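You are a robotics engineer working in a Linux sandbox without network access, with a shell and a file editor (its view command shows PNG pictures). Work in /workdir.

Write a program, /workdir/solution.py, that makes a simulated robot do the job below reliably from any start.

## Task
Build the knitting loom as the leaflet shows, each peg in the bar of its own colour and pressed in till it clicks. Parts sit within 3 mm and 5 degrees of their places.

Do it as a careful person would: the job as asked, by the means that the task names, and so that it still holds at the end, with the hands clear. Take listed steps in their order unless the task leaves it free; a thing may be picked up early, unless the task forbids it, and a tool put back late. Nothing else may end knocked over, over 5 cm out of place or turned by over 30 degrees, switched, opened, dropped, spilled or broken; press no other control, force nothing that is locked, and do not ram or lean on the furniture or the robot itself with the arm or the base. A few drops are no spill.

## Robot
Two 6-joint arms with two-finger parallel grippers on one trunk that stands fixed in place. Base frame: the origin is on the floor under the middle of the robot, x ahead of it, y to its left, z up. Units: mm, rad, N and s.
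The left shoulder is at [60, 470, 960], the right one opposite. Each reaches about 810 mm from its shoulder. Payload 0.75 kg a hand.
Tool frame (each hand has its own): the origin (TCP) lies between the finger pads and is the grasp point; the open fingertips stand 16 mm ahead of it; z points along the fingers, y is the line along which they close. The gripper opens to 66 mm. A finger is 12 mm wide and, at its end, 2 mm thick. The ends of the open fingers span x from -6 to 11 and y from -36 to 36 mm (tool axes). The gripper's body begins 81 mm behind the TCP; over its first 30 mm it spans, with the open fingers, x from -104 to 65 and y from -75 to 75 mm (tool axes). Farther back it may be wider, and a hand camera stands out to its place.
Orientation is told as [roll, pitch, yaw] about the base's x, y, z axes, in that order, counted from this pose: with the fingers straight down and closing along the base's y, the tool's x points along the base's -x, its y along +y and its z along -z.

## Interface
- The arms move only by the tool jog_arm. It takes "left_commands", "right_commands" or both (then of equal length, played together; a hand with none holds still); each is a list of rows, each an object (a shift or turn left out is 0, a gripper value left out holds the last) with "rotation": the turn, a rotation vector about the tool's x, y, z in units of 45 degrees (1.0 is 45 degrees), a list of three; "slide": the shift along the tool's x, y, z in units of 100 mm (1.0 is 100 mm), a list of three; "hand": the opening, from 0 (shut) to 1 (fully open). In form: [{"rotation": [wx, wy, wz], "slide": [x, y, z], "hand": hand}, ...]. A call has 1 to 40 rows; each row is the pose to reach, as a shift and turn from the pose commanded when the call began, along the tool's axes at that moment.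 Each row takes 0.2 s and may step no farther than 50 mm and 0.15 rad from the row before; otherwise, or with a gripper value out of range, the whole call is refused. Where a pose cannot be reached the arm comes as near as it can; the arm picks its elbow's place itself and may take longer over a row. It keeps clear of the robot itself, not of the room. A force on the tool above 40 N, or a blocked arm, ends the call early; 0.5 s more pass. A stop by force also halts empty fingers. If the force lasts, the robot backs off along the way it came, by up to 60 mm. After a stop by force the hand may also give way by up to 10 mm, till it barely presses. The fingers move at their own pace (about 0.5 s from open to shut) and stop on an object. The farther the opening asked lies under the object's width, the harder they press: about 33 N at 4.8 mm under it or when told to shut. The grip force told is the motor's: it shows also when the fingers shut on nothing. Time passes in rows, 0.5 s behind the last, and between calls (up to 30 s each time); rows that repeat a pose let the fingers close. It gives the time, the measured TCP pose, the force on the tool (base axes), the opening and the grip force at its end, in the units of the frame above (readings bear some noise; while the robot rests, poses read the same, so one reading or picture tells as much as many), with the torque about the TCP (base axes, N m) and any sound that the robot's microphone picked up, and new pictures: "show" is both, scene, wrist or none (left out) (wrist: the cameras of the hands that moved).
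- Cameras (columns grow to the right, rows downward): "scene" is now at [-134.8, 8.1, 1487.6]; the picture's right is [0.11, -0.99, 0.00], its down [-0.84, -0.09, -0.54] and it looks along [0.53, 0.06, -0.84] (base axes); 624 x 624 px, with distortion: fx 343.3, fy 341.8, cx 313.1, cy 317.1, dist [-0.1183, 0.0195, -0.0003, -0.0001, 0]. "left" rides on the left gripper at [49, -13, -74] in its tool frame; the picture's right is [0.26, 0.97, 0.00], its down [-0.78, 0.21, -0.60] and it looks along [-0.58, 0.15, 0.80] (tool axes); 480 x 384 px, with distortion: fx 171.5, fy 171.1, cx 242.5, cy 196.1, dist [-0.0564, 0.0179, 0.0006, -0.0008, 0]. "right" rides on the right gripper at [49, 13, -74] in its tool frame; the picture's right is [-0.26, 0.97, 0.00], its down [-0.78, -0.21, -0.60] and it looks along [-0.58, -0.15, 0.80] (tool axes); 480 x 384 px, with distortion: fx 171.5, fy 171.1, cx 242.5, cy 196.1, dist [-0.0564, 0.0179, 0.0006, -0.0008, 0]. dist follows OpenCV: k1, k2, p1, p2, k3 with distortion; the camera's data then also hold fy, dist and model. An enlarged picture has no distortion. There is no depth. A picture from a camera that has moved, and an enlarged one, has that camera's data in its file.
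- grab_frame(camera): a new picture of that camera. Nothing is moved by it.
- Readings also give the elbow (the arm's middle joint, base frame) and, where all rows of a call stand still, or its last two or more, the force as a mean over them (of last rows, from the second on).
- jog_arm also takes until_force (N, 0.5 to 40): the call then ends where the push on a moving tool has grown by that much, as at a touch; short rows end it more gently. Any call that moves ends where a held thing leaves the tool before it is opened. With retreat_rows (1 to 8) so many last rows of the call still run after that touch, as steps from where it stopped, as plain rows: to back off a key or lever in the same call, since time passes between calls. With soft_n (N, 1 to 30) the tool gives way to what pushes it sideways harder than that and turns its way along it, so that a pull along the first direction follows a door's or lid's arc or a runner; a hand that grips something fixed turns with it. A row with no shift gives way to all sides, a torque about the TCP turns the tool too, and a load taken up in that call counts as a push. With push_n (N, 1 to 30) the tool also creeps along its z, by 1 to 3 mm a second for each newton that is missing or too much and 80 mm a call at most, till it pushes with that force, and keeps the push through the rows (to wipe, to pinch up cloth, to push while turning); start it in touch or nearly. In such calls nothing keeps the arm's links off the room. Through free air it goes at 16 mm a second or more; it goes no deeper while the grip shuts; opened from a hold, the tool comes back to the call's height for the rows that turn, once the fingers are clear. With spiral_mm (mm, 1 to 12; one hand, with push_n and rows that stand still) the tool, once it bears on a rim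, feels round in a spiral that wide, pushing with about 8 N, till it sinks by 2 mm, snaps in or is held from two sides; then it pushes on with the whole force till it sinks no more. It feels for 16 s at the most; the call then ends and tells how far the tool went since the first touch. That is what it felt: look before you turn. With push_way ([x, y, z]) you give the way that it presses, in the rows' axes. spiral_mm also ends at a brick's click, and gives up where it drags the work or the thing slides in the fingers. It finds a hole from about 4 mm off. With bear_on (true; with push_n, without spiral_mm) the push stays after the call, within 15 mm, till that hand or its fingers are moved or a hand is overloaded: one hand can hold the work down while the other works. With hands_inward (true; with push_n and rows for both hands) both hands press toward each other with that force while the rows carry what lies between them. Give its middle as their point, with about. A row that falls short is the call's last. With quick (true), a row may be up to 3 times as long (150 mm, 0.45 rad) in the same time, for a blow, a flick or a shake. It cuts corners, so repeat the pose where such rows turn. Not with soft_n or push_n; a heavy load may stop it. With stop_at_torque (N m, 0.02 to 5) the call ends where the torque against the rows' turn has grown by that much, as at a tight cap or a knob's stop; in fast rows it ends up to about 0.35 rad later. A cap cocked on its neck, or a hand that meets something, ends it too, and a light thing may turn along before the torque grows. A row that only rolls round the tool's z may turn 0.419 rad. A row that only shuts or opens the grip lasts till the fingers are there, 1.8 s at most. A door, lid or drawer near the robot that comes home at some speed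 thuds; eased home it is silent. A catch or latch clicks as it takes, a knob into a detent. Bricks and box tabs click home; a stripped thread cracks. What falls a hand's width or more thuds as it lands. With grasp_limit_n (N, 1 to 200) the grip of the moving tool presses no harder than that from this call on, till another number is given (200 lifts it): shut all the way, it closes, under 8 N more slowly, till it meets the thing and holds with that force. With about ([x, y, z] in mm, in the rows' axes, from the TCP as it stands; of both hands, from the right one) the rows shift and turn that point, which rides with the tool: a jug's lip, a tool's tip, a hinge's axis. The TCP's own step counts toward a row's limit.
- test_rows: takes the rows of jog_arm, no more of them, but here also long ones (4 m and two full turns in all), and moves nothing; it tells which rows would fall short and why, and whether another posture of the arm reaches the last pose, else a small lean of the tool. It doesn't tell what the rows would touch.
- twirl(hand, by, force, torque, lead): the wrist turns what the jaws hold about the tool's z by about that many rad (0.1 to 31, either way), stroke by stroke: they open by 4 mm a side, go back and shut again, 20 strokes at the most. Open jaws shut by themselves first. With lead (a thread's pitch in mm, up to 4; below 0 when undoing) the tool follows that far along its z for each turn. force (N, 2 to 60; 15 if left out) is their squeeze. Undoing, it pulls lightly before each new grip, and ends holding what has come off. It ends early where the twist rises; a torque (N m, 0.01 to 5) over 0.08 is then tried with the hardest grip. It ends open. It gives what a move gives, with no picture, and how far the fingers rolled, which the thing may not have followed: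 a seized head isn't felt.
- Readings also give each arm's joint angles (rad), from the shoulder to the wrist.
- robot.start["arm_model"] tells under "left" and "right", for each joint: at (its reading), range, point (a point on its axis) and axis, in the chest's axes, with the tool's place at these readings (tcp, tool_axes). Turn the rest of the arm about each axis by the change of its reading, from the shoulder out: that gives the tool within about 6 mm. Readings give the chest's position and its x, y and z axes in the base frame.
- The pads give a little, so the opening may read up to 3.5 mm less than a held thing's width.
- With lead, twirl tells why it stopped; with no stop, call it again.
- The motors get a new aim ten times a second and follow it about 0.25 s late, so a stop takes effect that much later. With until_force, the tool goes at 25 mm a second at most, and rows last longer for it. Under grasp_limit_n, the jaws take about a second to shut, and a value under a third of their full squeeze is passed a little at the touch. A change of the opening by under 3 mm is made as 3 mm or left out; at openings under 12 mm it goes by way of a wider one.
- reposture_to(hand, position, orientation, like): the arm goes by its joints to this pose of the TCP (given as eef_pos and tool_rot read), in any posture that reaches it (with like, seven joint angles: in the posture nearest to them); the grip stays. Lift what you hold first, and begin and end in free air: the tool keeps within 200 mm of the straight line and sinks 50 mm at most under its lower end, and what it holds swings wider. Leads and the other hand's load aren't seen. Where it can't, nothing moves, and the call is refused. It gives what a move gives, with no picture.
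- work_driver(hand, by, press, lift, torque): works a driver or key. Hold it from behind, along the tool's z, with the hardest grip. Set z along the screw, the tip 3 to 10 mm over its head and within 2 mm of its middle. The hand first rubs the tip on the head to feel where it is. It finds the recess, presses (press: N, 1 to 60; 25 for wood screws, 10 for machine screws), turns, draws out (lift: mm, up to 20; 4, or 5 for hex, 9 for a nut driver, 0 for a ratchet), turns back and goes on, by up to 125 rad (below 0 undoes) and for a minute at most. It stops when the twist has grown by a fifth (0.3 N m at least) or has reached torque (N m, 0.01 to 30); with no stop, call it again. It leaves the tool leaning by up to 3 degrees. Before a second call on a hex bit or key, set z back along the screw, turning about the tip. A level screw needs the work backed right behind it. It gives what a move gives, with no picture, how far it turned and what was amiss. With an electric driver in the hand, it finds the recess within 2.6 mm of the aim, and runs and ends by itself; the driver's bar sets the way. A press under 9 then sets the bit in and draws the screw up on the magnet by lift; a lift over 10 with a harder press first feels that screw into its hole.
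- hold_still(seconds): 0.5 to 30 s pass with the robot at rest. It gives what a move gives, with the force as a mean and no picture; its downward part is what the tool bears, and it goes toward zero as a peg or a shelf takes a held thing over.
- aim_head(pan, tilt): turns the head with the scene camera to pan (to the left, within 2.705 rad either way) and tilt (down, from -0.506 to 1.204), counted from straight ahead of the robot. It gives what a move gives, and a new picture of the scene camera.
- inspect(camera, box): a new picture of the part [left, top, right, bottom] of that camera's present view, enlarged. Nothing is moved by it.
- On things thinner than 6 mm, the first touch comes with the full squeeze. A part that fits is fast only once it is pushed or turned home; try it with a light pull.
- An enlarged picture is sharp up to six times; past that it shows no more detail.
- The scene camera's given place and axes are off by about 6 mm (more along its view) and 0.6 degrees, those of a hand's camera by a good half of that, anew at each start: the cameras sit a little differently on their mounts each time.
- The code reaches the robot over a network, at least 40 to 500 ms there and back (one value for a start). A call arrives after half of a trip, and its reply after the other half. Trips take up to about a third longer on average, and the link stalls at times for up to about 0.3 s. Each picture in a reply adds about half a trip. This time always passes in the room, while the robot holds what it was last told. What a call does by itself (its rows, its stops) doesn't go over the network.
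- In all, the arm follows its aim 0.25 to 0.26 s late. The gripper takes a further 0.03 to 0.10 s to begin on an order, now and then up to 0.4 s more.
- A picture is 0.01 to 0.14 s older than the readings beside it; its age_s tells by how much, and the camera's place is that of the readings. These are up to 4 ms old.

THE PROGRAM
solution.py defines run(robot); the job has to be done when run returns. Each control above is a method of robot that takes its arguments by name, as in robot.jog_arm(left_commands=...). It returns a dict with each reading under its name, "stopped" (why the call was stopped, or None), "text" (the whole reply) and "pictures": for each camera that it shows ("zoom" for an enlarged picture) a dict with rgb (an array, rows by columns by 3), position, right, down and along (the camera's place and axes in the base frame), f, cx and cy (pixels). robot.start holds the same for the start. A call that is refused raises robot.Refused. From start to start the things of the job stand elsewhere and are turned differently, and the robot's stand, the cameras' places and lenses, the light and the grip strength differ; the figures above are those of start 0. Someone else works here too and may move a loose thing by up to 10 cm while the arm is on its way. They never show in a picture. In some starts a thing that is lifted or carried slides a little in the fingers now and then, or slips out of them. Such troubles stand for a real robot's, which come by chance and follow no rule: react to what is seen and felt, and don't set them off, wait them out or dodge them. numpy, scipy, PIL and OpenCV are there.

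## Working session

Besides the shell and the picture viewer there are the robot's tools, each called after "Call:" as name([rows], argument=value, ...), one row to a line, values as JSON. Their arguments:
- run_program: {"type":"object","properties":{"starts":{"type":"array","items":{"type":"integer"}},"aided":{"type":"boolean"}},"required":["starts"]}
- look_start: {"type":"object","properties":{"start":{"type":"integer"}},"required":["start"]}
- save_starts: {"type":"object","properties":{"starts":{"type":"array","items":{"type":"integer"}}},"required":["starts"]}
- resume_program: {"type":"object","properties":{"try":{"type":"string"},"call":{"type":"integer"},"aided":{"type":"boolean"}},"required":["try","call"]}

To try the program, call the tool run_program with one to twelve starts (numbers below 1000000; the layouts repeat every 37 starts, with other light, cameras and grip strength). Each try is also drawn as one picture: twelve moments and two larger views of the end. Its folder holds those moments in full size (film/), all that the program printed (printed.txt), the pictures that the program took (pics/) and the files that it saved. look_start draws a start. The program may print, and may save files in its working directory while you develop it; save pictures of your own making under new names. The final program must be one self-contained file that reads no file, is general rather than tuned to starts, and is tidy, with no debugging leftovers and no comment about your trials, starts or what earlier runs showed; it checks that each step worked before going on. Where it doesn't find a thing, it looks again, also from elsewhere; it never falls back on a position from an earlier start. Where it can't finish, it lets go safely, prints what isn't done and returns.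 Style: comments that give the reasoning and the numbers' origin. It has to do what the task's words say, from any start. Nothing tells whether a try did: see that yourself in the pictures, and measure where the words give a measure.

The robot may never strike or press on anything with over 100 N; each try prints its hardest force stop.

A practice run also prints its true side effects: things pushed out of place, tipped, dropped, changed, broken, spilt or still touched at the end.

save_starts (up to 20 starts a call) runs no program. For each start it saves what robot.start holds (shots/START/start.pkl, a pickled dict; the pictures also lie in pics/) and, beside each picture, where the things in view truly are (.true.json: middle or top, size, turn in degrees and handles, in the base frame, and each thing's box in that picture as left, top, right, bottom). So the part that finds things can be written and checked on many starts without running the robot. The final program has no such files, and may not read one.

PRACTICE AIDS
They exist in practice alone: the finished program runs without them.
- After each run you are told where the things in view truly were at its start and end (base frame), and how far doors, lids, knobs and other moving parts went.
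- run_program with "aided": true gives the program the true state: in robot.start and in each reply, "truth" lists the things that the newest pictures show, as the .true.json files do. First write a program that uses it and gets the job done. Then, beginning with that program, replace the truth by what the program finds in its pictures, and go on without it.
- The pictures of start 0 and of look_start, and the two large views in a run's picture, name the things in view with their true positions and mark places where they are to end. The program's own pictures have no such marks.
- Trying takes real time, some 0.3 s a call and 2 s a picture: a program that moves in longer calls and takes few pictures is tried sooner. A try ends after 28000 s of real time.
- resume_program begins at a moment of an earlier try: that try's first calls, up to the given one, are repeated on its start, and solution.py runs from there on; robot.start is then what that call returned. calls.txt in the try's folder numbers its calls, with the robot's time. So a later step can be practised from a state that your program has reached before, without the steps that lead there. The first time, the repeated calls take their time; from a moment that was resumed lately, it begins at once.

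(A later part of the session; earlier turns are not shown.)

```bash
cd /workdir && cat src/d_hand.py
```

```text
# ---------------------------------------------------------------- one arm

FULL_OPENING = 66.0
JOINTS = [0, 1, 3, 4, 5, 6]         # the arm is told as seven joints; the third is fixed
STIFFNESS = np.array([60.0, 260.0, 380.0, 11.0, 180.0, 10.0])    # N m / rad, from pressing
WRIST = (0.0, 0.0, -200.0)          # the wrist's middle in the tool's frame
UPPER_ARM, FOREARM = 306.0, 300.0
BODY, TRUNK = (-10, 0, -100), 272   # the robot keeps this point of the gripper beyond x = 262
USUAL_LAG = np.r_[-7 * UP, 0, 0, 0]
STRETCH = 592.0                     # shoulder to wrist, at the most; the elbow is straight at 606


class Trouble(Exception):
    """A step did not go as it should."""


class Arm:
    """The arm's kinematics, from the model that the robot gives."""

    def __init__(self, start, side):
        model = start["arm_model"][side]
        chest = from_axes(start["chest axes"], start["chest position"])
        self.zero = np.array(model["at"])[JOINTS]
        self.points = apply(chest, np.array(model["point"])[JOINTS])
        self.axes = unit(np.array(model["axis"])[JOINTS]) @ chest[:3, :3].T
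        self.tool = chest @ from_axes(model["tool_axes"], model["tcp"])
        self.shoulder = self.points[1]

    def forward(self, angles):
        """The tool's pose and its Jacobian."""
        T, points, axes = np.eye(4), [], []
        for point, axis, angle in zip(self.points, self.axes, angles - self.zero):
            points.append(apply(T, point))
            axes.append(T[:3, :3] @ axis)
            R = turn(axis * angle)
            T = T @ pose(R, point - R @ point)
        T = T @ self.tool
        return T, np.c_[np.cross(axes, T[:3, 3] - points), axes].T

    def solve(self, T, angles):
        """Joint angles for a pose, near the given ones."""
        scale = np.repeat([1.0, 200.0], 3)
        for _ in range(40):
            reached, J = self.forward(angles)
            miss, J = difference(T, reached) * scale, J * scale[:, None]
            if np.linalg.norm(miss) < 0.01:
                break
            step = np.linalg.solve(J.T @ J + 0.5 * np.eye(6), J.T @ miss)
            angles = angles + step * min(1, 0.3 / abs(step).max())
        return angles

    def strain(self, T):
        """How awkward a pose is. With the elbow or the wrist nearly straight, small errors
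        swing the joints widely; the tool's roll ends half a turn from straight ahead."""
        line = apply(T, WRIST) - self.shoulder
        span, out = np.linalg.norm(line), unit(line * (1, 1, 0))
        if span > STRETCH or abs(self.roll(T)) > 2.0 or apply(T, BODY)[0] < TRUNK:
            return np.inf
        upper = np.arcsin(line[2] / span) + np.arccos(
            (UPPER_ARM ** 2 + span ** 2 - FOREARM ** 2) / (2 * UPPER_ARM * span))
        elbow = self.shoulder + UPPER_ARM * (out * np.cos(upper) + UP * np.sin(upper))
        forearm = unit(apply(T, WRIST) - elbow)
        # The shoulder's range ends at 0.155 rad, and a wrist that bends upward flips over.
        if upper < 0.17 or T[:3, 2] @ np.cross(np.cross(UP, out), forearm) < -0.05:
            return np.inf
        bend = np.arccos(T[:3, 2] @ forearm)
        # On the left, the upper arm reaches over the leaflet: it is 265 mm high, and with
        # its near corner 240 mm from the shoulder the arm clears it by 10 mm at 0.3 rad.
        too_low = max(0.3 - upper, 0) * (elbow[1] > 280)
        return (max(span - 515, 0) / 35) ** 2 + (max(0.45 - bend, 0) / 0.15) ** 2 + (too_low / 0.012) ** 2

    def roll(self, T):
        """The tool's heading, counted from the arm's own."""
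        return wrap(heading(np.cross(T[:3, 1], UP)) - heading(T[:3, 3] - self.shoulder))

    def drawn_in(self, T):
        """The pose, shifted towards the shoulder as far as is needed to reach it."""
        line = apply(T, WRIST) - self.shoulder
        excess = np.hypot(*line[:2]) - np.sqrt(max(STRETCH ** 2 - line[2] ** 2, 0))
        return shift(-max(excess, 0) * unit(line * (1, 1, 0))) @ T


class Hand:
    """Keeps three poses of the tool apart: the command, the reading and the true one."""

    def __init__(self, robot, side):
        self.robot, self.side, self.arm = robot, side, Arm(robot.start, side)
        self.note(robot.start)
        self.command, self.order = self.reading.copy(), FULL_OPENING
        self.error = np.zeros(6)    # from the reading to the true pose, found in pictures
        self.lag = USUAL_LAG        # from the reading to the command, after coming down
        self.wide = View(robot.start["pictures"][side])
        self.told_camera = inverse(self.reading) @ self.wide.T
        self.camera, self.gain = self.told_camera.copy(), np.ones(3)
        self.slack = 0.04           # the shoulder's lag going down less that going up
        self.calibrated, self.located = False, False    # are camera and error known?
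        self.held, self.grip = None, None       # a part, and its pose in the tool's frame
        self.taken_at = None                    # pose, error and lag when it was taken

    @property
    def pose(self):
        return nudged(self.reading, self.error)

    def note(self, reply):
        roll, pitch, yaw = reply[self.side + "_tool_rot"]
        self.reading = pose(turn([0, 0, yaw]) @ turn([0, pitch, 0]) @ turn([roll, 0, 0])
                            @ FINGERS_DOWN, reply[self.side + "_eef_pos"])
        self.angles = np.array(reply[self.side + "_joint angles"])[JOINTS]
        self.force = np.array(reply[self.side + "_contact_force"])
        self.opening = reply[self.side + "_width"]

    def fingers(self):
        return Part(FingerShape(self.opening), self.pose)

    def look(self, points=None):
        """A picture of the hand's camera; with points, enlarged to just hold them."""
        if points is None:
            reply, name = self.robot.grab_frame(camera=self.side), self.side
        else:
            self.wide.T = self.pose @ self.camera
            box = box_around(self.wide, points)
            reply, name = self.robot.inspect(camera=self.side, box=box), "zoom"
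        view = View(reply["pictures"][name], self.gain)
        self.reading = view.T @ inverse(self.told_camera)   # steadier than the pose told
        view.T = self.pose @ self.camera
        return view

    def find_fingers(self):
        """The camera sits some mm off its told place; the fingertips show by how much."""
        view, fingers = self.look(), self.fingers()
        fit(view, [fingers], [Freedom([fingers], [5, 5, 5, 0, 0, 0])], (16, 12, 8, 4, 3, 2))
        if support(fingers) < 0.75:
            return False
        self.camera, self.gain = inverse(fingers.T) @ view.T, self.gain * white_balance(view)
        self.calibrated = True
        return True

    def send(self, commands, opening=None, speed=30.0, may_stop=False):
        """Plays straight lines through the commands, speed mm a row; gives what was heard."""
        self.order = self.order if opening is None else opening
        poses, last, heard = [], self.command, ""
        for command in commands:
            change = difference(command, last)
            count = int(max(np.linalg.norm(change[:3]) / speed, np.linalg.norm(change[3:]) / 0.12)) + 1
            poses += [nudged(last, change * (i + 1) / count) for i in range(count)]
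            last = command
        for first in range(0, len(poses), 40):
            rows, back = [], inverse(self.command)
            for T in poses[first:first + 40]:
                rows.append({"slide": ((back @ T)[:3, 3] / 100).tolist(),
                             "rotation": (turn_vector(back @ T).round(7) / (np.pi / 4)).tolist(),
                             "hand": self.order / FULL_OPENING})
            reply = self.robot.jog_arm(**{self.side + "_commands": rows})
            self.note(reply)
            heard += str(reply.get("heard", ""))
            # A stop resets the command to where the hand is; so does, untold, a pose out of reach.
            trail = difference(T, self.reading)
            short = not may_stop and (np.linalg.norm(trail[:3]) > 45 or np.linalg.norm(trail[3:]) > 0.2)
            self.command = T
            if reply["stopped"] or short:
                self.command, self.lag = self.reading, USUAL_LAG
                if may_stop:
                    break
                raise Trouble(reply["stopped"] or "the arm falls short")
        return heard

    def set_opening(self, opening):
        self.send([self.command] * 4, opening)

    def command_for(self, T):
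        return nudged(nudged(T, -self.error), self.lag)

    def strain(self, T):
        return self.arm.strain(self.command_for(T))

    def with_joints(self, command, *change):
        """The command with the aims of its first joints changed."""
        change = np.pad(change, (0, 6 - len(change)))
        return self.arm.forward(self.arm.solve(command, self.angles) + change)[0]

    def shoulder_lag(self):
        return (self.arm.solve(self.command, self.angles) - self.arm.solve(self.reading, self.angles))[1]

    def travel(self, *poses, opening=None):
        """Through free air. The aim lies higher by the shoulder's slack, so that the hand
        never sags under these poses, and a wide turn goes by way of straight ahead."""
        commands, last = [], self.command
        for T in poses:
            command = self.command_for(T)
            reach = (command[:3, 3] - self.arm.shoulder) * (1, 1, 0)
            command = self.arm.drawn_in(shift(self.slack * np.linalg.norm(reach) * UP) @ command)
            if abs(self.arm.roll(command) - self.arm.roll(last)) > 2.0:
                middle = (command[:3, 3] + last[:3, 3]) / 2
                commands.append(self.arm.drawn_in(
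                    pose(tool_turn(heading(middle - self.arm.shoulder), 0.2), middle)))
            commands.append(command)
            last = command
        self.send(commands, opening)

    def come_down_to(self, T):
        """Friction leaves each joint trailing its aim. Backing each of the big ones off by
        more than its slack first (some 45 mm up and 8 aside) makes that lag repeat to about
        0.5 mm. The last leg slopes inward, which keeps a nearly straight elbow bending."""
        command = self.command_for(T)
        leg = 12 * UP + 4 * unit((command[:3, 3] - self.arm.shoulder) * (1, 1, 0))
        top = shift(leg) @ command
        away = apply(self.with_joints(top, 0.014, -self.slack - 0.02, -0.035), WRIST) - apply(top, WRIST)
        way = [shift(share * away) @ top for share in (1, 1, 1, 0.7, 0.45, 0.25, 0.1, 0)]
        way += [shift(share * leg) @ command for share in (0.65, 0.3, 0)]
        if self.pose[2, 3] < T[2, 3] + 6:
            way.insert(0, shift(8 * UP) @ self.with_joints(self.command, 0, -self.slack))
        self.send(way, speed=25.0)

    def learn_lag(self, share):
        """After a picture: the pose told with it differs by 1 or 2 mm from that of a move."""
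        self.lag = self.lag + share * (difference(self.command, self.reading) - self.lag)

    def lower(self, distance, aside=(0, 0)):
        return self.send([shift(*aside, -distance) @ self.command], speed=3.0)

    def rise(self, height):
        """Straight up. The shoulder's slack is taken up first: while it sticks, the wrist
        alone would follow and drag the fingers several mm sideways."""
        going_down, taut = self.shoulder_lag(), self.with_joints(self.command, 0, -self.slack)
        self.send([taut] + [shift(z * UP) @ taut for z in (3, 7, 12, 18) if z < height]
                  + [self.arm.drawn_in(shift(height * UP) @ taut)], speed=20.0)
        self.slack += np.clip(going_down - self.shoulder_lag() - self.slack, -0.01, 0.01) / 2

    def press(self, command, force, point):
        """Presses straight down at point: each joint's aim is set ahead by its share of the
        load. Merely aiming lower would push outward just as hard."""
        load = np.r_[-force * UP, np.cross(point - self.pose[:3, 3], -force * UP)]
        loaded = self.with_joints(command, *(load @ self.arm.forward(self.angles)[1] / 1000 / STIFFNESS))
        return self.send([loaded] * 3, speed=4.0, may_stop=True)


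def box_around(view, points, margin=8):
    """A box of the picture's own shape around these points, enlarging six times at most."""
    pixels = np.clip(view.project(np.array(points)), 0, view.size)
    low, high = pixels.min(0) - margin, pixels.max(0) + margin
    size = view.size * np.clip(((high - low) / view.size).max(), 1 / 6, 1)
    corner = np.clip((low + high - size) / 2, 0, view.size - size)
    return np.r_[corner, corner + size].round().astype(int).tolist()


def about_pads(R):
    """A turn about the fingertips' pads, in the tool's frame."""
    return pose(R, PAD - R @ PAD)
```

```bash
cd /workdir && cat src/e_bench.py
```

```text
# ---------------------------------------------------------------- what lies where

# Search reaches in pixels, and the spread of the camera's pose (mm, rad), by how much is known.
FIRST_LOOK = (26, 18, 12, 8, 4, 2), 12.0, 0.06
AFTER_TRAVEL = (20, 12, 8, 4, 2), 5.0, 0.025
CLOSE_LOOK = (12, 7, 4, 2), 1.5, 0.006
OUT_OF_SIGHT = flat(-2000, 0, 0)    # the pose of what has yet to be found
WORK_PLACE = (460, 70), 290         # middle and radius of what the two arms reach of the table


class Head:
    """The scene camera, aimed at the work place."""
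    held = None

    def __init__(self, robot):
        self.robot, self.error, self.pan = robot, np.zeros(6), None
        self.reading = shift(450, 50, TABLE)    # its errors are reckoned about this point

    @property
    def pose(self):
        return nudged(self.reading, self.error)

    def aim(self, pan):
        if pan != self.pan:
            self.wide = View(self.robot.aim_head(pan=pan, tilt=0.9)["pictures"]["scene"])
            self.gain, self.pan = white_balance(self.wide), pan

    def look(self, points):
        reply = self.robot.inspect(camera="scene", box=box_around(self.wide, points))
        view = View(reply["pictures"]["zoom"], self.gain)
        view.T = self.pose @ inverse(self.reading) @ view.T
        return view


class Bench:
    """The parts as last seen, kept up to date from every picture."""

    def __init__(self):
        self.bars, self.rack, self.pegs, self.hands = {}, None, [], []
        self.table, self.left = None, None      # the map of the table, and its last usable y
        self.lookout = None                     # where the head's camera is
        self.doubt, self.dice = 0.0, np.random.default_rng(0)

    @property
    def parts(self):
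        return [part for part in (*self.bars.values(), self.rack, *self.pegs) if part]

    def standing(self):
        return [part for part in self.parts if all(part is not hand.held for hand in self.hands)]

    def group(self, root):
        return [root] + [part for part in self.standing() if part.root is root and part is not root]

    def shows(self, part):
        """The rack and the loom are judged together with all that belongs to them."""
        return shows(*self.group(part))

    def free(self, host):
        """The holes of a bar or of the rack in which no peg stands, as poses in its frame."""
        pegs = [peg for peg in self.standing() if peg in self.pegs]
        return [socket for socket in (SLOTS if host is self.rack else SOCKETS)
                if all(peg.distance(apply(host.T @ socket, 20 * UP)) > 0 for peg in pegs)]

    def whim(self):
        """After a trouble, a random cost makes the next plan differ from the one that failed."""
        return self.doubt * self.dice.random()

    def match(self, eye, view, focus, look):
        """Fits the camera and the parts to a picture. Nothing is changed unless all parts in
        focus are found. A hand sees other things too coarsely to update them."""
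        reaches, distance, angle = look
        world, standing, spread = Part(None, np.eye(4)), self.standing(), np.repeat([distance, angle], 3)
        by_hand = isinstance(eye, Hand)
        if by_hand:
            near = {part.root for part in standing
                    if part in focus or np.hypot(*(part.middle - eye.pose[:3, 3])[:2]) < 100}
            standing = [part for part in standing if part.root in near]
            spread *= 1.0 if any(part in focus for part in standing) else 0.05
        freedoms = [Freedom([world] + standing, spread, shift(eye.pose[:3, 3]))]
        roots = [part for part in standing if not part.host]
        for root in roots:
            play = [2, 2, 3, 0.08, 0.08, 0.05] if root.perched else [2, 2, 0, 0, 0, 0.025]
            freedoms.append(Freedom(self.group(root), play, shift(root.middle)))
        for part in standing:
            if part in self.pegs and part.host and (part in focus or not by_hand and part.host is not self.rack):
                freedoms.append(Freedom([part], [0.4, 0.4, 1.5, 0.02, 0.02, 0]))
            elif part in self.bars.values() and len(self.group(part.root)) > 1:
                play = [0.4, 0.4, 0, 0, 0, 0.006]       # of a bar in its notches
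                freedoms.append(Freedom([part] + [p for p in self.pegs if p.host is part], play))
        parts = list(standing)
        if eye.held:
            # Between the pads a part can slide and swivel, but hardly move across them.
            eye.held.T = eye.pose @ eye.grip
            parts.append(eye.held)
            give = np.array([1, 0.3, 1, 0.003, 0.04, 0.015]) * distance ** 0.5
            freedoms.append(Freedom([eye.held], give, eye.pose @ shift(PAD)))
        before = {part: part.T for part in parts}
        fit(view, parts, freedoms, reaches, [eye.fingers()] if by_hand else [])
        back = inverse(world.T)
        found = all(self.shows(part) for part in focus)
        updated = [part.root for part in focus] if by_hand else [root for root in roots if self.shows(root)]
        for part in parts:
            part.T = back @ part.T if found and part.root in updated else before[part]
        if found:
            eye.error, view.T = difference(back @ eye.pose, eye.reading), back @ view.T
            if eye.held:
                eye.grip = inverse(eye.pose) @ eye.held.T
        return found

    def locate(self, hand):
        """At first a hand may be 25 mm and 5 degrees off its reading. Of several guesses the
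        one is kept with which most of the scene fits, so that a moved thing is outvoted."""
        view, (reaches, distance, angle) = hand.look(), FIRST_LOOK
        screens, best = [hand.fingers()], (80, None)
        if hand.held:
            screens.append(Part(hand.held.shape, hand.pose @ hand.grip))
        for x, y in product((0, -16, 16), repeat=2):
            world, parts = Part(None, np.eye(4)), [copy(part) for part in self.standing()]
            for part in [world] + parts:
                part.T = shift(x, y, 0) @ part.T
            fit(view, parts, [Freedom([world] + parts, np.repeat([distance, angle], 3),
                                      shift(hand.pose[:3, 3]))], reaches, screens)
            score = sum(seen(part) * support(part) for part in parts if shows(part))
            if score > best[0]:
                best = score, difference(inverse(world.T) @ hand.pose, hand.reading)
        if best[1] is None:
            raise Trouble("the hand's camera knows nothing that it sees")
        hand.error, hand.located = best[1], True

    def seek(self, view, root):
        """Searches the head's picture for a thing that is not where it was, and moves it there."""
        members, back = self.group(root), inverse(root.T)
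        if root is self.rack:
            slots = [(back @ peg.T)[:2, 3] for peg in members[1:]]
            layers = [([WOOD, *NAMES], TABLE + RACK_HEIGHT, rectangle(RACK_LENGTH, RACK_WIDTH), 8)]
            layers += [(list(NAMES), TABLE + 48, discs(slots, 6), 4)] if slots else []
        else:
            layers = [([bar.colour], TABLE + 10, rectangle(BAR_LENGTH, BAR_WIDTH, back @ bar.T), 8)
                      for bar in members if bar not in self.pegs]
        size = BAR_LENGTH if len(members) == 1 and root is not self.rack else 240
        offsets, best = [back @ part.T for part in members], (0.0, [part.T for part in members])
        for T in search(view, layers, size, *WORK_PLACE, heading(root.T[:3, 0]))[:3]:
            for part, offset in zip(members, offsets):
                part.T = T @ offset
            fit(view, members, [Freedom(members, [8, 8, 3, 0.03, 0.03, 0.1])], (12, 8, 4, 2))
            if shows(*members) and support(*members) > best[0]:
                level = flat(*root.T[:2, 3], heading(root.T[:3, 0]))
                best = support(*members), [level @ offset for offset in offsets]
        for part, T in zip(members, best[1]):
            part.T = T
        if root.perched and best[0]:
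            root.T, root.perched = self.perch(root, root.T, 60 * root.T[:3, 0], 5.4)
        return best[0] > 0

    def gap(self, part, points):
        return min(other.distance(points).min() for other in self.standing() if other is not part)

    def perch(self, part, T, half, thickness):
        """A fallen part that seems to lie in another lies on it, nearer along the line of
        sight. Gives that pose, and whether it is another than T."""
        middle = apply(T, part.shape.centre)
        spine, sight = middle + np.outer(np.linspace(-1, 1, 21), half), self.lookout - middle
        for height in range(0, 60, 2):
            lift = sight * height / sight[2]
            if self.gap(part, spine + lift) > thickness:
                break
        return shift(lift) @ T, height > 0

    def lookalikes(self, peg, T):
        """(pose, perched, host) for each rest of a loose peg that the head may take for T:
        upright on its pin, flat either way round, or leaning on something."""
        middle = apply(T, peg.shape.centre)
        sight = (self.lookout - middle) / (self.lookout - middle)[2]
        level = unit(T[:3, 2] - sight * T[2, 2])
        rising = unit(sight - level * (sight @ level))
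        slopes = np.r_[0.02, 0.3, 0.65, 1.0, -0.3, -0.65, -1.0]
        for axis in [UP] + [way * level * np.cos(a) + rising * np.sin(a) for a in slopes for way in (1, -1)]:
            height = max(5.6, 5 * np.hypot(*axis[:2]) + abs(axis[2]) * PEG_LENGTH / 2)
            T, lifted = self.perch(peg, peg_at(middle + sight * (TABLE + height - middle[2]), axis),
                                   20 * axis, 3.5)
            leaning = 0.05 < abs(axis[2]) < 1
            if not leaning or self.gap(peg, apply(T, np.outer((5, 15, 25, 35, 45), UP))) < 11:
                yield T, lifted or leaning, None

    def fit_peg(self, view, peg, guesses, reaches, screens=()):
        """Moves the peg to that one of the guesses with which most of its outline fits."""
        screens = [part for part in self.standing() if part is not peg] + list(screens)
        best = 0.0, peg.T, peg.perched, peg.host
        for peg.T, perched, host in list(guesses):
            play = ([0.4, 0.4, 3, 0.02, 0.02, 0] if host else
                    [4, 4, 3, 0.2, 0.2, 0.1] if perched else [4, 4, 0, 0, 0, 0.1])
            fit(view, [peg], [Freedom([peg], play, shift(peg.middle))], reaches, screens)
            # Its two more freedoms let a perched peg fit a little better than it deserves.
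            score = shows(peg) * seen(peg) * support(peg) * (0.9 if perched else 1)
            if score > best[0]:
                best = score, peg_at(peg.middle, peg.T[:3, 2]), perched, host
        score, peg.T, peg.perched, peg.host = best
        return score > 0

    def seek_peg(self, view, peg):
        """A peg that is not where it was has dropped into a free hole, or lies somewhere."""
        others = [part for part in self.standing() if part is not peg]
        spots = search(view, [([peg.colour], TABLE + 6, rectangle(PEG_LENGTH, 10), 4)], PEG_LENGTH,
                       *WORK_PLACE, known=[part for part in others if part.colour == peg.colour])
        spots = [T for T in spots if self.room_on_table(T[:3, 3]) > 0][:3]
        guesses = [guess for T in spots for guess in self.lookalikes(peg, T @ LYING)]
        guesses += [(host.T @ socket, False, host) for host in others if host not in self.pegs
                    for socket in self.free(host)]
        return self.fit_peg(view, peg, guesses, (7, 4, 2))

    def seek_held(self, hand, view, grips):
        """Tries these poses of the held part in the fingers, and keeps the one that fits."""
        part, best = hand.held, (0.0, hand.grip)
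        for grip, look in product(grips, (CLOSE_LOOK, FIRST_LOOK)):
            part.T = hand.pose @ grip
            give = Freedom([part], [4, 0.4, 4, 0.012, 0.15, 0.03], hand.pose @ shift(PAD))
            fit(view, [part], [give], look[0], [hand.fingers()])
            if shows(part) and support(part) > best[0]:
                best = support(part), inverse(hand.pose) @ part.T
            if best[0] > 0.85:
                break
        hand.grip = best[1]
        part.T = hand.pose @ hand.grip

    def observe(self, hand, focus, close=None, look=AFTER_TRAVEL):
        """Finds the parts in focus, and the one in the hand, in the hand's camera: in an
        enlarged picture about the points close, after a wide one where that is needed."""
        focus = list(focus) + ([hand.held] if hand.held else [])
        if close is not None and self.match(hand, hand.look(close), focus, CLOSE_LOOK):
            return
        view = hand.look()
        if not self.match(hand, view, focus, look):
            if hand.held and not shows(hand.held):
                self.seek_held(hand, view, [about_pads(turn([0, swivel, 0])) @ hand.grip
                                            for swivel in (0, -0.25, 0.25, -0.5, 0.5)])
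            if not self.match(hand, view, focus, FIRST_LOOK):
                raise Trouble("cannot make out the " + " and the ".join(
                    part.name for part in focus if not self.shows(part)))
        if close is not None:
            self.match(hand, hand.look(close), focus, CLOSE_LOOK)

    def review(self, head, view):
        """Finds again whatever has been moved or has fallen; False if something is missing."""
        self.match(head, view, [], AFTER_TRAVEL)
        self.lookout = view.T[:3, 3]
        moved = [part for part in self.standing() if not part.host and not self.shows(part)]
        gone = [peg for peg in self.pegs if peg in self.standing() and peg.host and self.shows(peg.root)
                and seen(peg) > 40 and support(peg) < 0.2]
        found = [(self.seek_peg if part in self.pegs else self.seek)(view, part) for part in moved]
        for peg in gone:
            self.seek_peg(view, peg)
        roots = [part for part in self.standing() if not part.host]
        return not moved + gone or all(found) and self.match(head, view, roots, CLOSE_LOOK)

    def discover(self, view):
        """The first finding of the bars, the rack and the colours of its pegs."""
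        self.bars = {colour: Part(bar_shape(colour), OUT_OF_SIGHT) for colour in NAMES}
        self.rack = Part(rack_shape(), OUT_OF_SIGHT)
        self.pegs = [Part(PegShape(), self.rack.T @ slot, self.rack) for slot in SLOTS]
        if not all(self.seek(view, part) for part in self.parts if not part.host):
            return False
        head = np.array([[(x, y, z) for x in (-3, 0, 3) for y in (-3, 0, 3) for z in (36, 42, 47)]])
        for peg in self.pegs:
            labels = view.labels_at(view.project(apply(peg.T, head)))
            peg.colour = max(NAMES, key=lambda colour: (labels == colour).sum())
        return [sum(peg.colour == colour for peg in self.pegs) for colour in NAMES] == [4, 4, 2, 2]

    def map_table(self, view):
        """How far each spot of the table is from its edge, the leaflet or another toy. Bare
        table has the table's colour and no sharp edges, but for the parts and their shadows."""
        x, y = np.meshgrid(np.arange(150, 800, 4.0), np.arange(-250, 450, 4.0), indexing="ij")
        spots, smooth = np.dstack([x, y, 0 * x + TABLE]), cv2.GaussianBlur(view.image, (0, 0), 1.2)
        slope = cv2.dilate(np.hypot(*np.gradient(smooth.mean(2))), np.ones((5, 5)))
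        red, green, blue, slope = cv2.split(cv2.remap(
            np.dstack([smooth, slope]), view.project(spots).astype(np.float32), None, cv2.INTER_LINEAR))
        covered = np.any([hidden_by(part, view.T[:3, 3], spots.reshape(-1, 3)) for part in self.parts], 0)
        from_parts = 4 * cv2.distanceTransform(np.uint8(~covered).reshape(x.shape), cv2.DIST_L2, 5)
        plain = (np.maximum(abs(red - green), abs(blue - 0.87 * green)) < 0.12 * green) & (green > 50)
        bare = np.uint8((plain | (from_parts < 13)) & ((slope < 5) | (from_parts < 28)))
        patches = cv2.connectedComponents(bare, connectivity=4)[1]
        bare = np.pad(np.uint8(patches == np.bincount(patches[bare > 0]).argmax()), 1)
        _, specks, sizes, _ = cv2.connectedComponentsWithStats(1 - bare)
        bare |= sizes[specks, cv2.CC_STAT_AREA] < 25
        inside, outside = (cv2.distanceTransform(mask, cv2.DIST_L2, 5) for mask in (bare, 1 - bare))
        self.table = 4 * (inside - outside)[1:-1, 1:-1]
        # The leaflet rises on the left; the gripper's body clears it where the bars lie.
        self.left = max(bar.middle[1] for bar in self.bars.values()) + 35

    def room_on_table(self, points):
        cell = np.clip((points[..., :2] - (150, -250)) // 4, 0, np.array(self.table.shape) - 1).astype(int)
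        return self.table[cell[..., 0], cell[..., 1]]

    def room(self, points, ignore=()):
        """The least distance of the points from the table, the parts and the leaflet, which
        rises 1.5 mm for each mm behind the left border of the bare table."""
        height, left = points[:, 2] - TABLE, (points[:, 0] > 290) & (points[:, 1] > 100)
        behind = np.maximum(-self.room_on_table(points), 0) * left
        least = (height - 1.5 * behind - 8 * (behind > 0)).min()
        for part in self.standing():
            near = np.linalg.norm(points - part.middle, axis=1) < part.shape.radius + 10
            if part not in ignore and near.any():
                least = min(least, part.distance(points[near]).min())
        return least

    def height_over(self, start, end, width):
        """The top of whatever stands within width of the straight way from start to end."""
        way = np.linspace(start, end, 20) * (1, 1, 0)
        tops = [part.middle[2] + part.shape.centre[2] + 2 for part in self.standing()
                if part.distance(way + UP * part.middle[2]).min() < width]
        return max(tops, default=TABLE)
```

```bash
cd /workdir && cat src/f_plan.py
```

```text
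# ---------------------------------------------------------------- planning
# The leaflet, seen from above: teal and pink lie 90 mm apart, and with teal on the left
# (+y), yellow crosses them at the near end and purple at the far one.

HALF = SPAN / 2
PLACES = {TEAL: shift(0, HALF, 0), PINK: shift(0, -HALF, 0),
          YELLOW: pose(turn(UP * np.pi / 2), (-HALF, 0, 0)),
          PURPLE: pose(turn(UP * np.pi / 2), (HALF, 0, 0))}
# Its panels 4 to 6, as (the peg's colour, the bar on top there, x, y).
PEG_PANELS = (
    [(colour, bar, x, y) for colour, y in ((PINK, -HALF), (TEAL, HALF))
     for bar, x in ((YELLOW, -HALF), (PURPLE, HALF))],
    [(colour, colour, x, y) for colour, y in ((PINK, -HALF), (TEAL, HALF)) for x in HOLES[1:3]],
    [(colour, colour, x, y) for colour, x in ((PURPLE, HALF), (YELLOW, -HALF)) for y in HOLES[1:3]])
NOTCHES = np.array([(-HALF, 0, BAR_HEIGHT / 2), (HALF, 0, BAR_HEIGHT / 2)])
BAR_OPENING = 32.0                          # 6 mm beside a bar
PEG_OPENING, PEG_RELEASE = 21.0, 17.5       # 4 and 2 mm beside a peg's head
FINGERS_AT_BAR = FingerShape(BAR_OPENING).surface()
FINGERS_AT_PEG = FingerShape(PEG_OPENING).surface()
FINGERS_AT_HOLE = np.vstack([FingerShape(opening).surface() for opening in (8.6, PEG_RELEASE)])
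FINGERS_WIDE = FingerShape(FULL_OPENING).surface()
# What a bar takes up of the table, with the open fingers at its middle.
FOOTPRINT = np.array([(x, y, 9) for x in np.linspace(-66, 66, 9) for y in (-10, 10)]
                     + [(x, y, 9) for x in (-8, 8) for y in (-22, 22)], float)
LOOM_FOOTPRINT = np.vstack([apply(place, FOOTPRINT) for place in PLACES.values()])


def crowding(room):
    """Cost of passing this close to something; the hand arrives within about 1.5 mm."""
    return (max(4.0 - room, 0) / 1.2) ** 2


def beyond(poses, hand, radius, scale):
    """Cost of lying farther than radius from the hand's shoulder."""
    reach = np.linalg.norm(poses[:, :2, 3] - hand.arm.shoulder[:2], axis=1)
    return (np.maximum(reach - radius, 0) / scale) ** 2


def spots(bench, footprint, yaws):
    """Poses on a grid at which the footprint lies well on the bare table and clear of the
    rack, with its points for each."""
    poses = np.array([flat(x, y, yaw) for x in range(280, 640, 12) for y in range(-80, 320, 12)
                      for yaw in yaws])
    points = np.einsum("nij,kj->nki", poses[:, :3, :3], footprint) + poses[:, None, :3, 3]
    fine = (bench.room_on_table(points).min(1) > 18) & (bench.rack.distance(points).min(1) > 22)
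    fine &= poses[:, 1, 3] < bench.left
    if not fine.any():
        raise Trouble("no free place on the table")
    return poses[fine], points[fine]


def choose_site(bench):
    """Where to build: near the shoulder of the arm that reaches the rack, and square to it,
    as the fingers then pass between the pegs. Bars that lie there must be moved first."""
    poses, points = spots(bench, LOOM_FOOTPRINT, np.arange(-4, 5) * 0.15)
    hand = min(bench.hands, key=lambda hand: max(
        np.linalg.norm(peg.middle - hand.arm.shoulder) for peg in bench.pegs))
    askew = heading(poses[:, :3, 0].T) - heading((poses[:, :3, 3] - hand.arm.shoulder).T)
    cost = beyond(poses, hand, 540, 45) + beyond(poses, bench.hands[0], 500, 30)
    cost += (wrap(askew, np.pi / 2) / 0.4) ** 2
    cost += (np.maximum(40 - bench.room_on_table(points).min(1), 0) / 25) ** 2
    for i, colour in enumerate(PLACES):
        if i:
            cost += bench.bars[colour].distance(points[:, :i * len(FOOTPRINT)]).min(1) < 12
    return poses[cost.argmin()]


def bar_landing(bench, hand, bar, grasp, place):
    """A bar is the same from both ends: (cost, the half turn or none) for laying it down."""
    def cost(flip):
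        turned = wrap(heading((place @ flip)[:3, 0]) - heading(bar.T[:3, 0]))
        room = bench.room(apply(place @ flip @ grasp, FINGERS_AT_BAR), [bar])
        return hand.strain(place @ flip @ grasp) + (turned / 1.2) ** 2 + crowding(room + 1)
    return min(((cost(flip), flip) for flip in (np.eye(4), HALF_TURN)), key=lambda option: option[0])


def choose_aside(bench, hand, site):
    """A free place for the held bar: close by, off the site and easy to reach again."""
    bar = hand.held
    poses, points = spots(bench, FOOTPRINT, heading(bar.T[:3, 0]) + np.arange(-3, 4) * 0.45)
    loom = np.einsum("nji,nkj->nki", poses[:, :3, :3], apply(site, LOOM_FOOTPRINT) - poses[:, None, :3, 3])
    others = [other for other in bench.bars.values() if other is not bar]
    others += [Part(bar.shape, site @ place) for place in PLACES.values()]
    room = np.min([other.distance(points).min(1) for other in others] + [bar.shape.distance(loom).min(1)], 0)
    cost = (np.maximum(22 - room, 0) / 4) ** 2 + 20 * (room < 16)
    cost += np.linalg.norm(poses[:, :3, 3] - bar.middle, axis=1) / 100
    cost += abs(wrap(heading(poses[:, :3, 0].T) - heading(bar.T[:3, 0]))) + beyond(poses, hand, 530, 25)
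    likely = cost.argsort()[:80]
    return poses[min(likely, key=lambda i: cost[i] + bar_landing(
        bench, hand, bar, inverse(hand.grip), poses[i])[0])]


def bar_grasp(yaw, pitch, roll, along, fingers):
    """The tool in a bar's frame, the fingers astride it and their tips 4 mm above the table."""
    R = turn(UP * yaw) @ turn([roll, 0, 0]) @ tool_turn(0, pitch)
    T = pose(R, (along, 0, 0) - R @ (PAD + (6 * pitch, 0, 0)))
    return shift((4 - apply(T, fingers)[:, 2].min()) * UP) @ T


def choose_bar_grasp(bench, bar, place):
    """(hand, grasp, is it square). From straight above where the arm reaches, else leaning
    along the bar. A bar that is too far for that is pinched askew, which turns it towards
    the arm; such a grip serves only to fetch it nearer."""
    best = np.inf, None, None, None
    for skew, roll, pitch, along, hand, way in product(
            (0, -0.3, 0.3, -0.55, 0.55, -0.8, 0.8), (0, -0.1, 0.1), (0, 0.15, 0.3, 0.45, 0.58, 0.7),
            (0, -12, 12, -25, 25), bench.hands, (0, np.pi)):
        square = not (skew or roll or abs(along) > 12 or pitch > 0.5)
        cost = (pitch / 0.3) ** 2 + (skew / 0.45) ** 2 + (roll / 0.1) ** 2 + (along / 20) ** 2
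        cost += (0 if square else 5) + bench.whim()
        if cost < best[0]:
            fingers = FINGERS_AT_BAR if square else FINGERS_WIDE
            grasp = bar_grasp(way + skew, pitch, roll, along, fingers)
            cost += hand.strain(bar.T @ grasp)
        if cost < best[0]:
            cost += crowding(bench.room(apply(bar.T @ grasp, fingers)) + 1)
            if square and place is not None:
                cost += bar_landing(bench, hand, bar, grasp, place)[0]
        if cost < best[0]:
            best = cost, hand, grasp, square
    if best[1] is None:
        raise Trouble(f"the {bar.name} is out of reach")
    return best[1:]


def peg_grasp(at, yaw, tilt):
    """The tool at a peg that stands with its tip at this point. The pads take the shaft
    just under the head, and the tilt lets the camera see the pin."""
    R = tool_turn(yaw, tilt)
    return pose(R, at + 35.5 * UP - R @ (4.0, 0.0, 6.0))


def choose_yaw(bench, hand, tool_at, at, peg, fingers):
    """(cost, yaw) for the pose tool_at(yaw) at a peg's place: room for the fingers, a free
    view of the place, and as nearly in the arm's own plane as that allows."""
    best, ahead = (np.inf, None), heading(at - hand.arm.shoulder)
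    near = [other for other in bench.pegs if other is not peg and np.linalg.norm(other.T[:3, 3] - at) < 80]
    for off in sorted(np.arange(-15, 16) * 0.09, key=abs):
        T = tool_at(ahead + off)
        cost = (off / 0.45) ** 2 + hand.strain(T) + bench.whim()
        if cost < best[0]:
            eye, points = (T @ hand.camera)[:3, 3], at + np.outer((15, 20, 25), UP)
            cost += 0.3 * sum(hidden_by(other, eye, points).sum() for other in near)
            cost += crowding(bench.room(apply(T, fingers), [peg]))
            best = min(best, (cost, ahead + off))
    return best


def choose_peg(bench, pegs, hole, busy):
    """(hand, peg, (yaw, tilt)) for filling a hole. The tilt taken at the rack stays at the
    hole, and the hand that is at work is preferred."""
    best = np.inf, None, None, None
    for hand, tilt in product(bench.hands, (0.55, 0.45, 0.65, 0.35, 0.72)):
        there = ((tilt - 0.52) / 0.15) ** 2 + 1.5 * (hand is not busy) + bench.whim()
        if there < best[0]:
            there += choose_yaw(bench, hand, lambda yaw: peg_grasp(hole, yaw, tilt), hole, None,
                                FINGERS_AT_HOLE)[0]
        for peg in pegs:
            if there < best[0]:
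                at = peg.T[:3, 3]
                cost, yaw = choose_yaw(bench, hand, lambda yaw: peg_grasp(at, yaw, tilt), at, peg,
                                       FINGERS_AT_PEG)
                if there + cost < best[0]:
                    best = there + cost, hand, peg, (yaw, tilt)
    if best[1] is None:
        raise Trouble("no peg of the right colour within reach")
    return best[1:]


def tilt_of(grip):
    """The tool's tilt at which a peg that is held so stands upright."""
    return np.arctan2(-grip[0, 2], -grip[2, 2])


def over_hole(grip, hole, yaw):
    """The tool when a peg that is held so stands with its tip at this point."""
    R = tool_turn(yaw, tilt_of(grip))
    R = turn(np.cross(R @ grip[:3, 2], UP)) @ R
    return pose(R, hole - R @ grip[:3, 3])


def choose_approach(bench, hand, grip, hole, peg):
    """(cost, yaw). Outside these tilts the camera does not see both the pin and the hole."""
    if not 0.1 < tilt_of(grip) < 1.1:
        return np.inf, None
    return choose_yaw(bench, hand, lambda yaw: over_hole(grip, hole, yaw), hole, peg, FINGERS_AT_HOLE)


# ---------------------------------------------------------------- planning for a fallen peg

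def pinch(yaw, pitch, along):
    """The tool in a lying peg's frame, its fingertips 1 mm above the table."""
    tips = FINGERS_AT_PEG[FINGERS_AT_PEG[:, 2] > 0]
    return inverse(LYING) @ shift(-3 * UP) @ bar_grasp(yaw, pitch, 0, along, tips)


# Leaning 0.62 rad over the head, the gripper's body clears the table by 20 mm, and again by
# 35 mm when it has stood the peg up. Any other pinch serves only to lay the peg down handier.
STANDING_UP = 0.0, -0.62, 12


def effort(bench, hand, tool, peg, fingers=FINGERS_AT_PEG):
    return hand.strain(tool) + crowding(bench.room(apply(tool, fingers) + 3 * UP, [peg]))


def choose_socket(bench, hand, grip, hole, peg):
    """(cost, slot). Held at an awkward angle, a peg may go more easily into a free slot of
    the rack, to be taken anew, than into its hole; for the hole itself the slot is None."""
    return min(((choose_approach(bench, hand, grip, at, peg)[0], slot) for at, slot in [(hole, None)]
                + [((bench.rack.T @ slot)[:3, 3], slot) for slot in bench.free(bench.rack)]),
               key=lambda option: option[0])


def standing_up_costs(bench, hole, peg):
    return {hand: choose_socket(bench, hand, inverse(pinch(*STANDING_UP)), hole, peg)[0]
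            for hand in bench.hands}


def choose_pinch(bench, peg, hole):
    """(hand, grasp, opening) for a lying or leaning peg. Pinched askew, it turns square to the pads."""
    then, best = standing_up_costs(bench, hole, peg), (60.0, None, None, None)
    for skew in (0, -0.35, 0.35, -0.7, 0.7):
        opening = PEG_OPENING + 18 * abs(skew)
        fingers = FingerShape(opening).surface()
        for hand, way, pitch, along in product(
                bench.hands, (0.0, np.pi), (-1.0, -0.62, -0.3, 0, 0.3, 0.6, 1.0), (12, 2)):
            direct = (way, max(pitch, -0.62), along) == STANDING_UP and then[hand] < 12
            cost = (skew / 0.4) ** 2 + (then[hand] if direct else 12 + pitch ** 2) + bench.whim()
            if cost < best[0]:
                grasp = pinch(way + skew, pitch, along)
                cost += effort(bench, hand, peg.T @ grasp, peg, fingers)
            if cost < best[0]:
                best = cost, hand, grasp, opening
    if best[1] is None:
        raise Trouble(f"the {peg.name} is out of reach")
    return best[1:]


def choose_peg_aside(bench, hand, hole):
    """Where to lay the held peg down so that a hand can stand it up from there."""
    peg, grasp = hand.held, pinch(*STANDING_UP)
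    poses, points = spots(bench, FOOTPRINT * 0.4, np.arange(16) * np.pi / 8)
    room = np.min([part.distance(points).min(1) for part in bench.standing()], 0)
    poses = poses[(room > 22) & (bench.room_on_table(points).min(1) > 30)]      # it may roll
    then, best = standing_up_costs(bench, hole, peg), (30.0, None)
    for T in bench.dice.permutation(poses)[:1500] @ LYING:
        for taker in bench.hands:
            tools = (hand, T @ inverse(hand.grip)), (taker, T @ grasp)
            if then[taker] + sum(one.strain(tool) for one, tool in tools) < best[0]:
                cost = then[taker] + sum(effort(bench, one, tool, peg) for one, tool in tools)
                best = min(best, (cost, T), key=lambda option: option[0])
    if best[1] is None:
        raise Trouble(f"no way to stand the {peg.name} up")
    return best[1]
```

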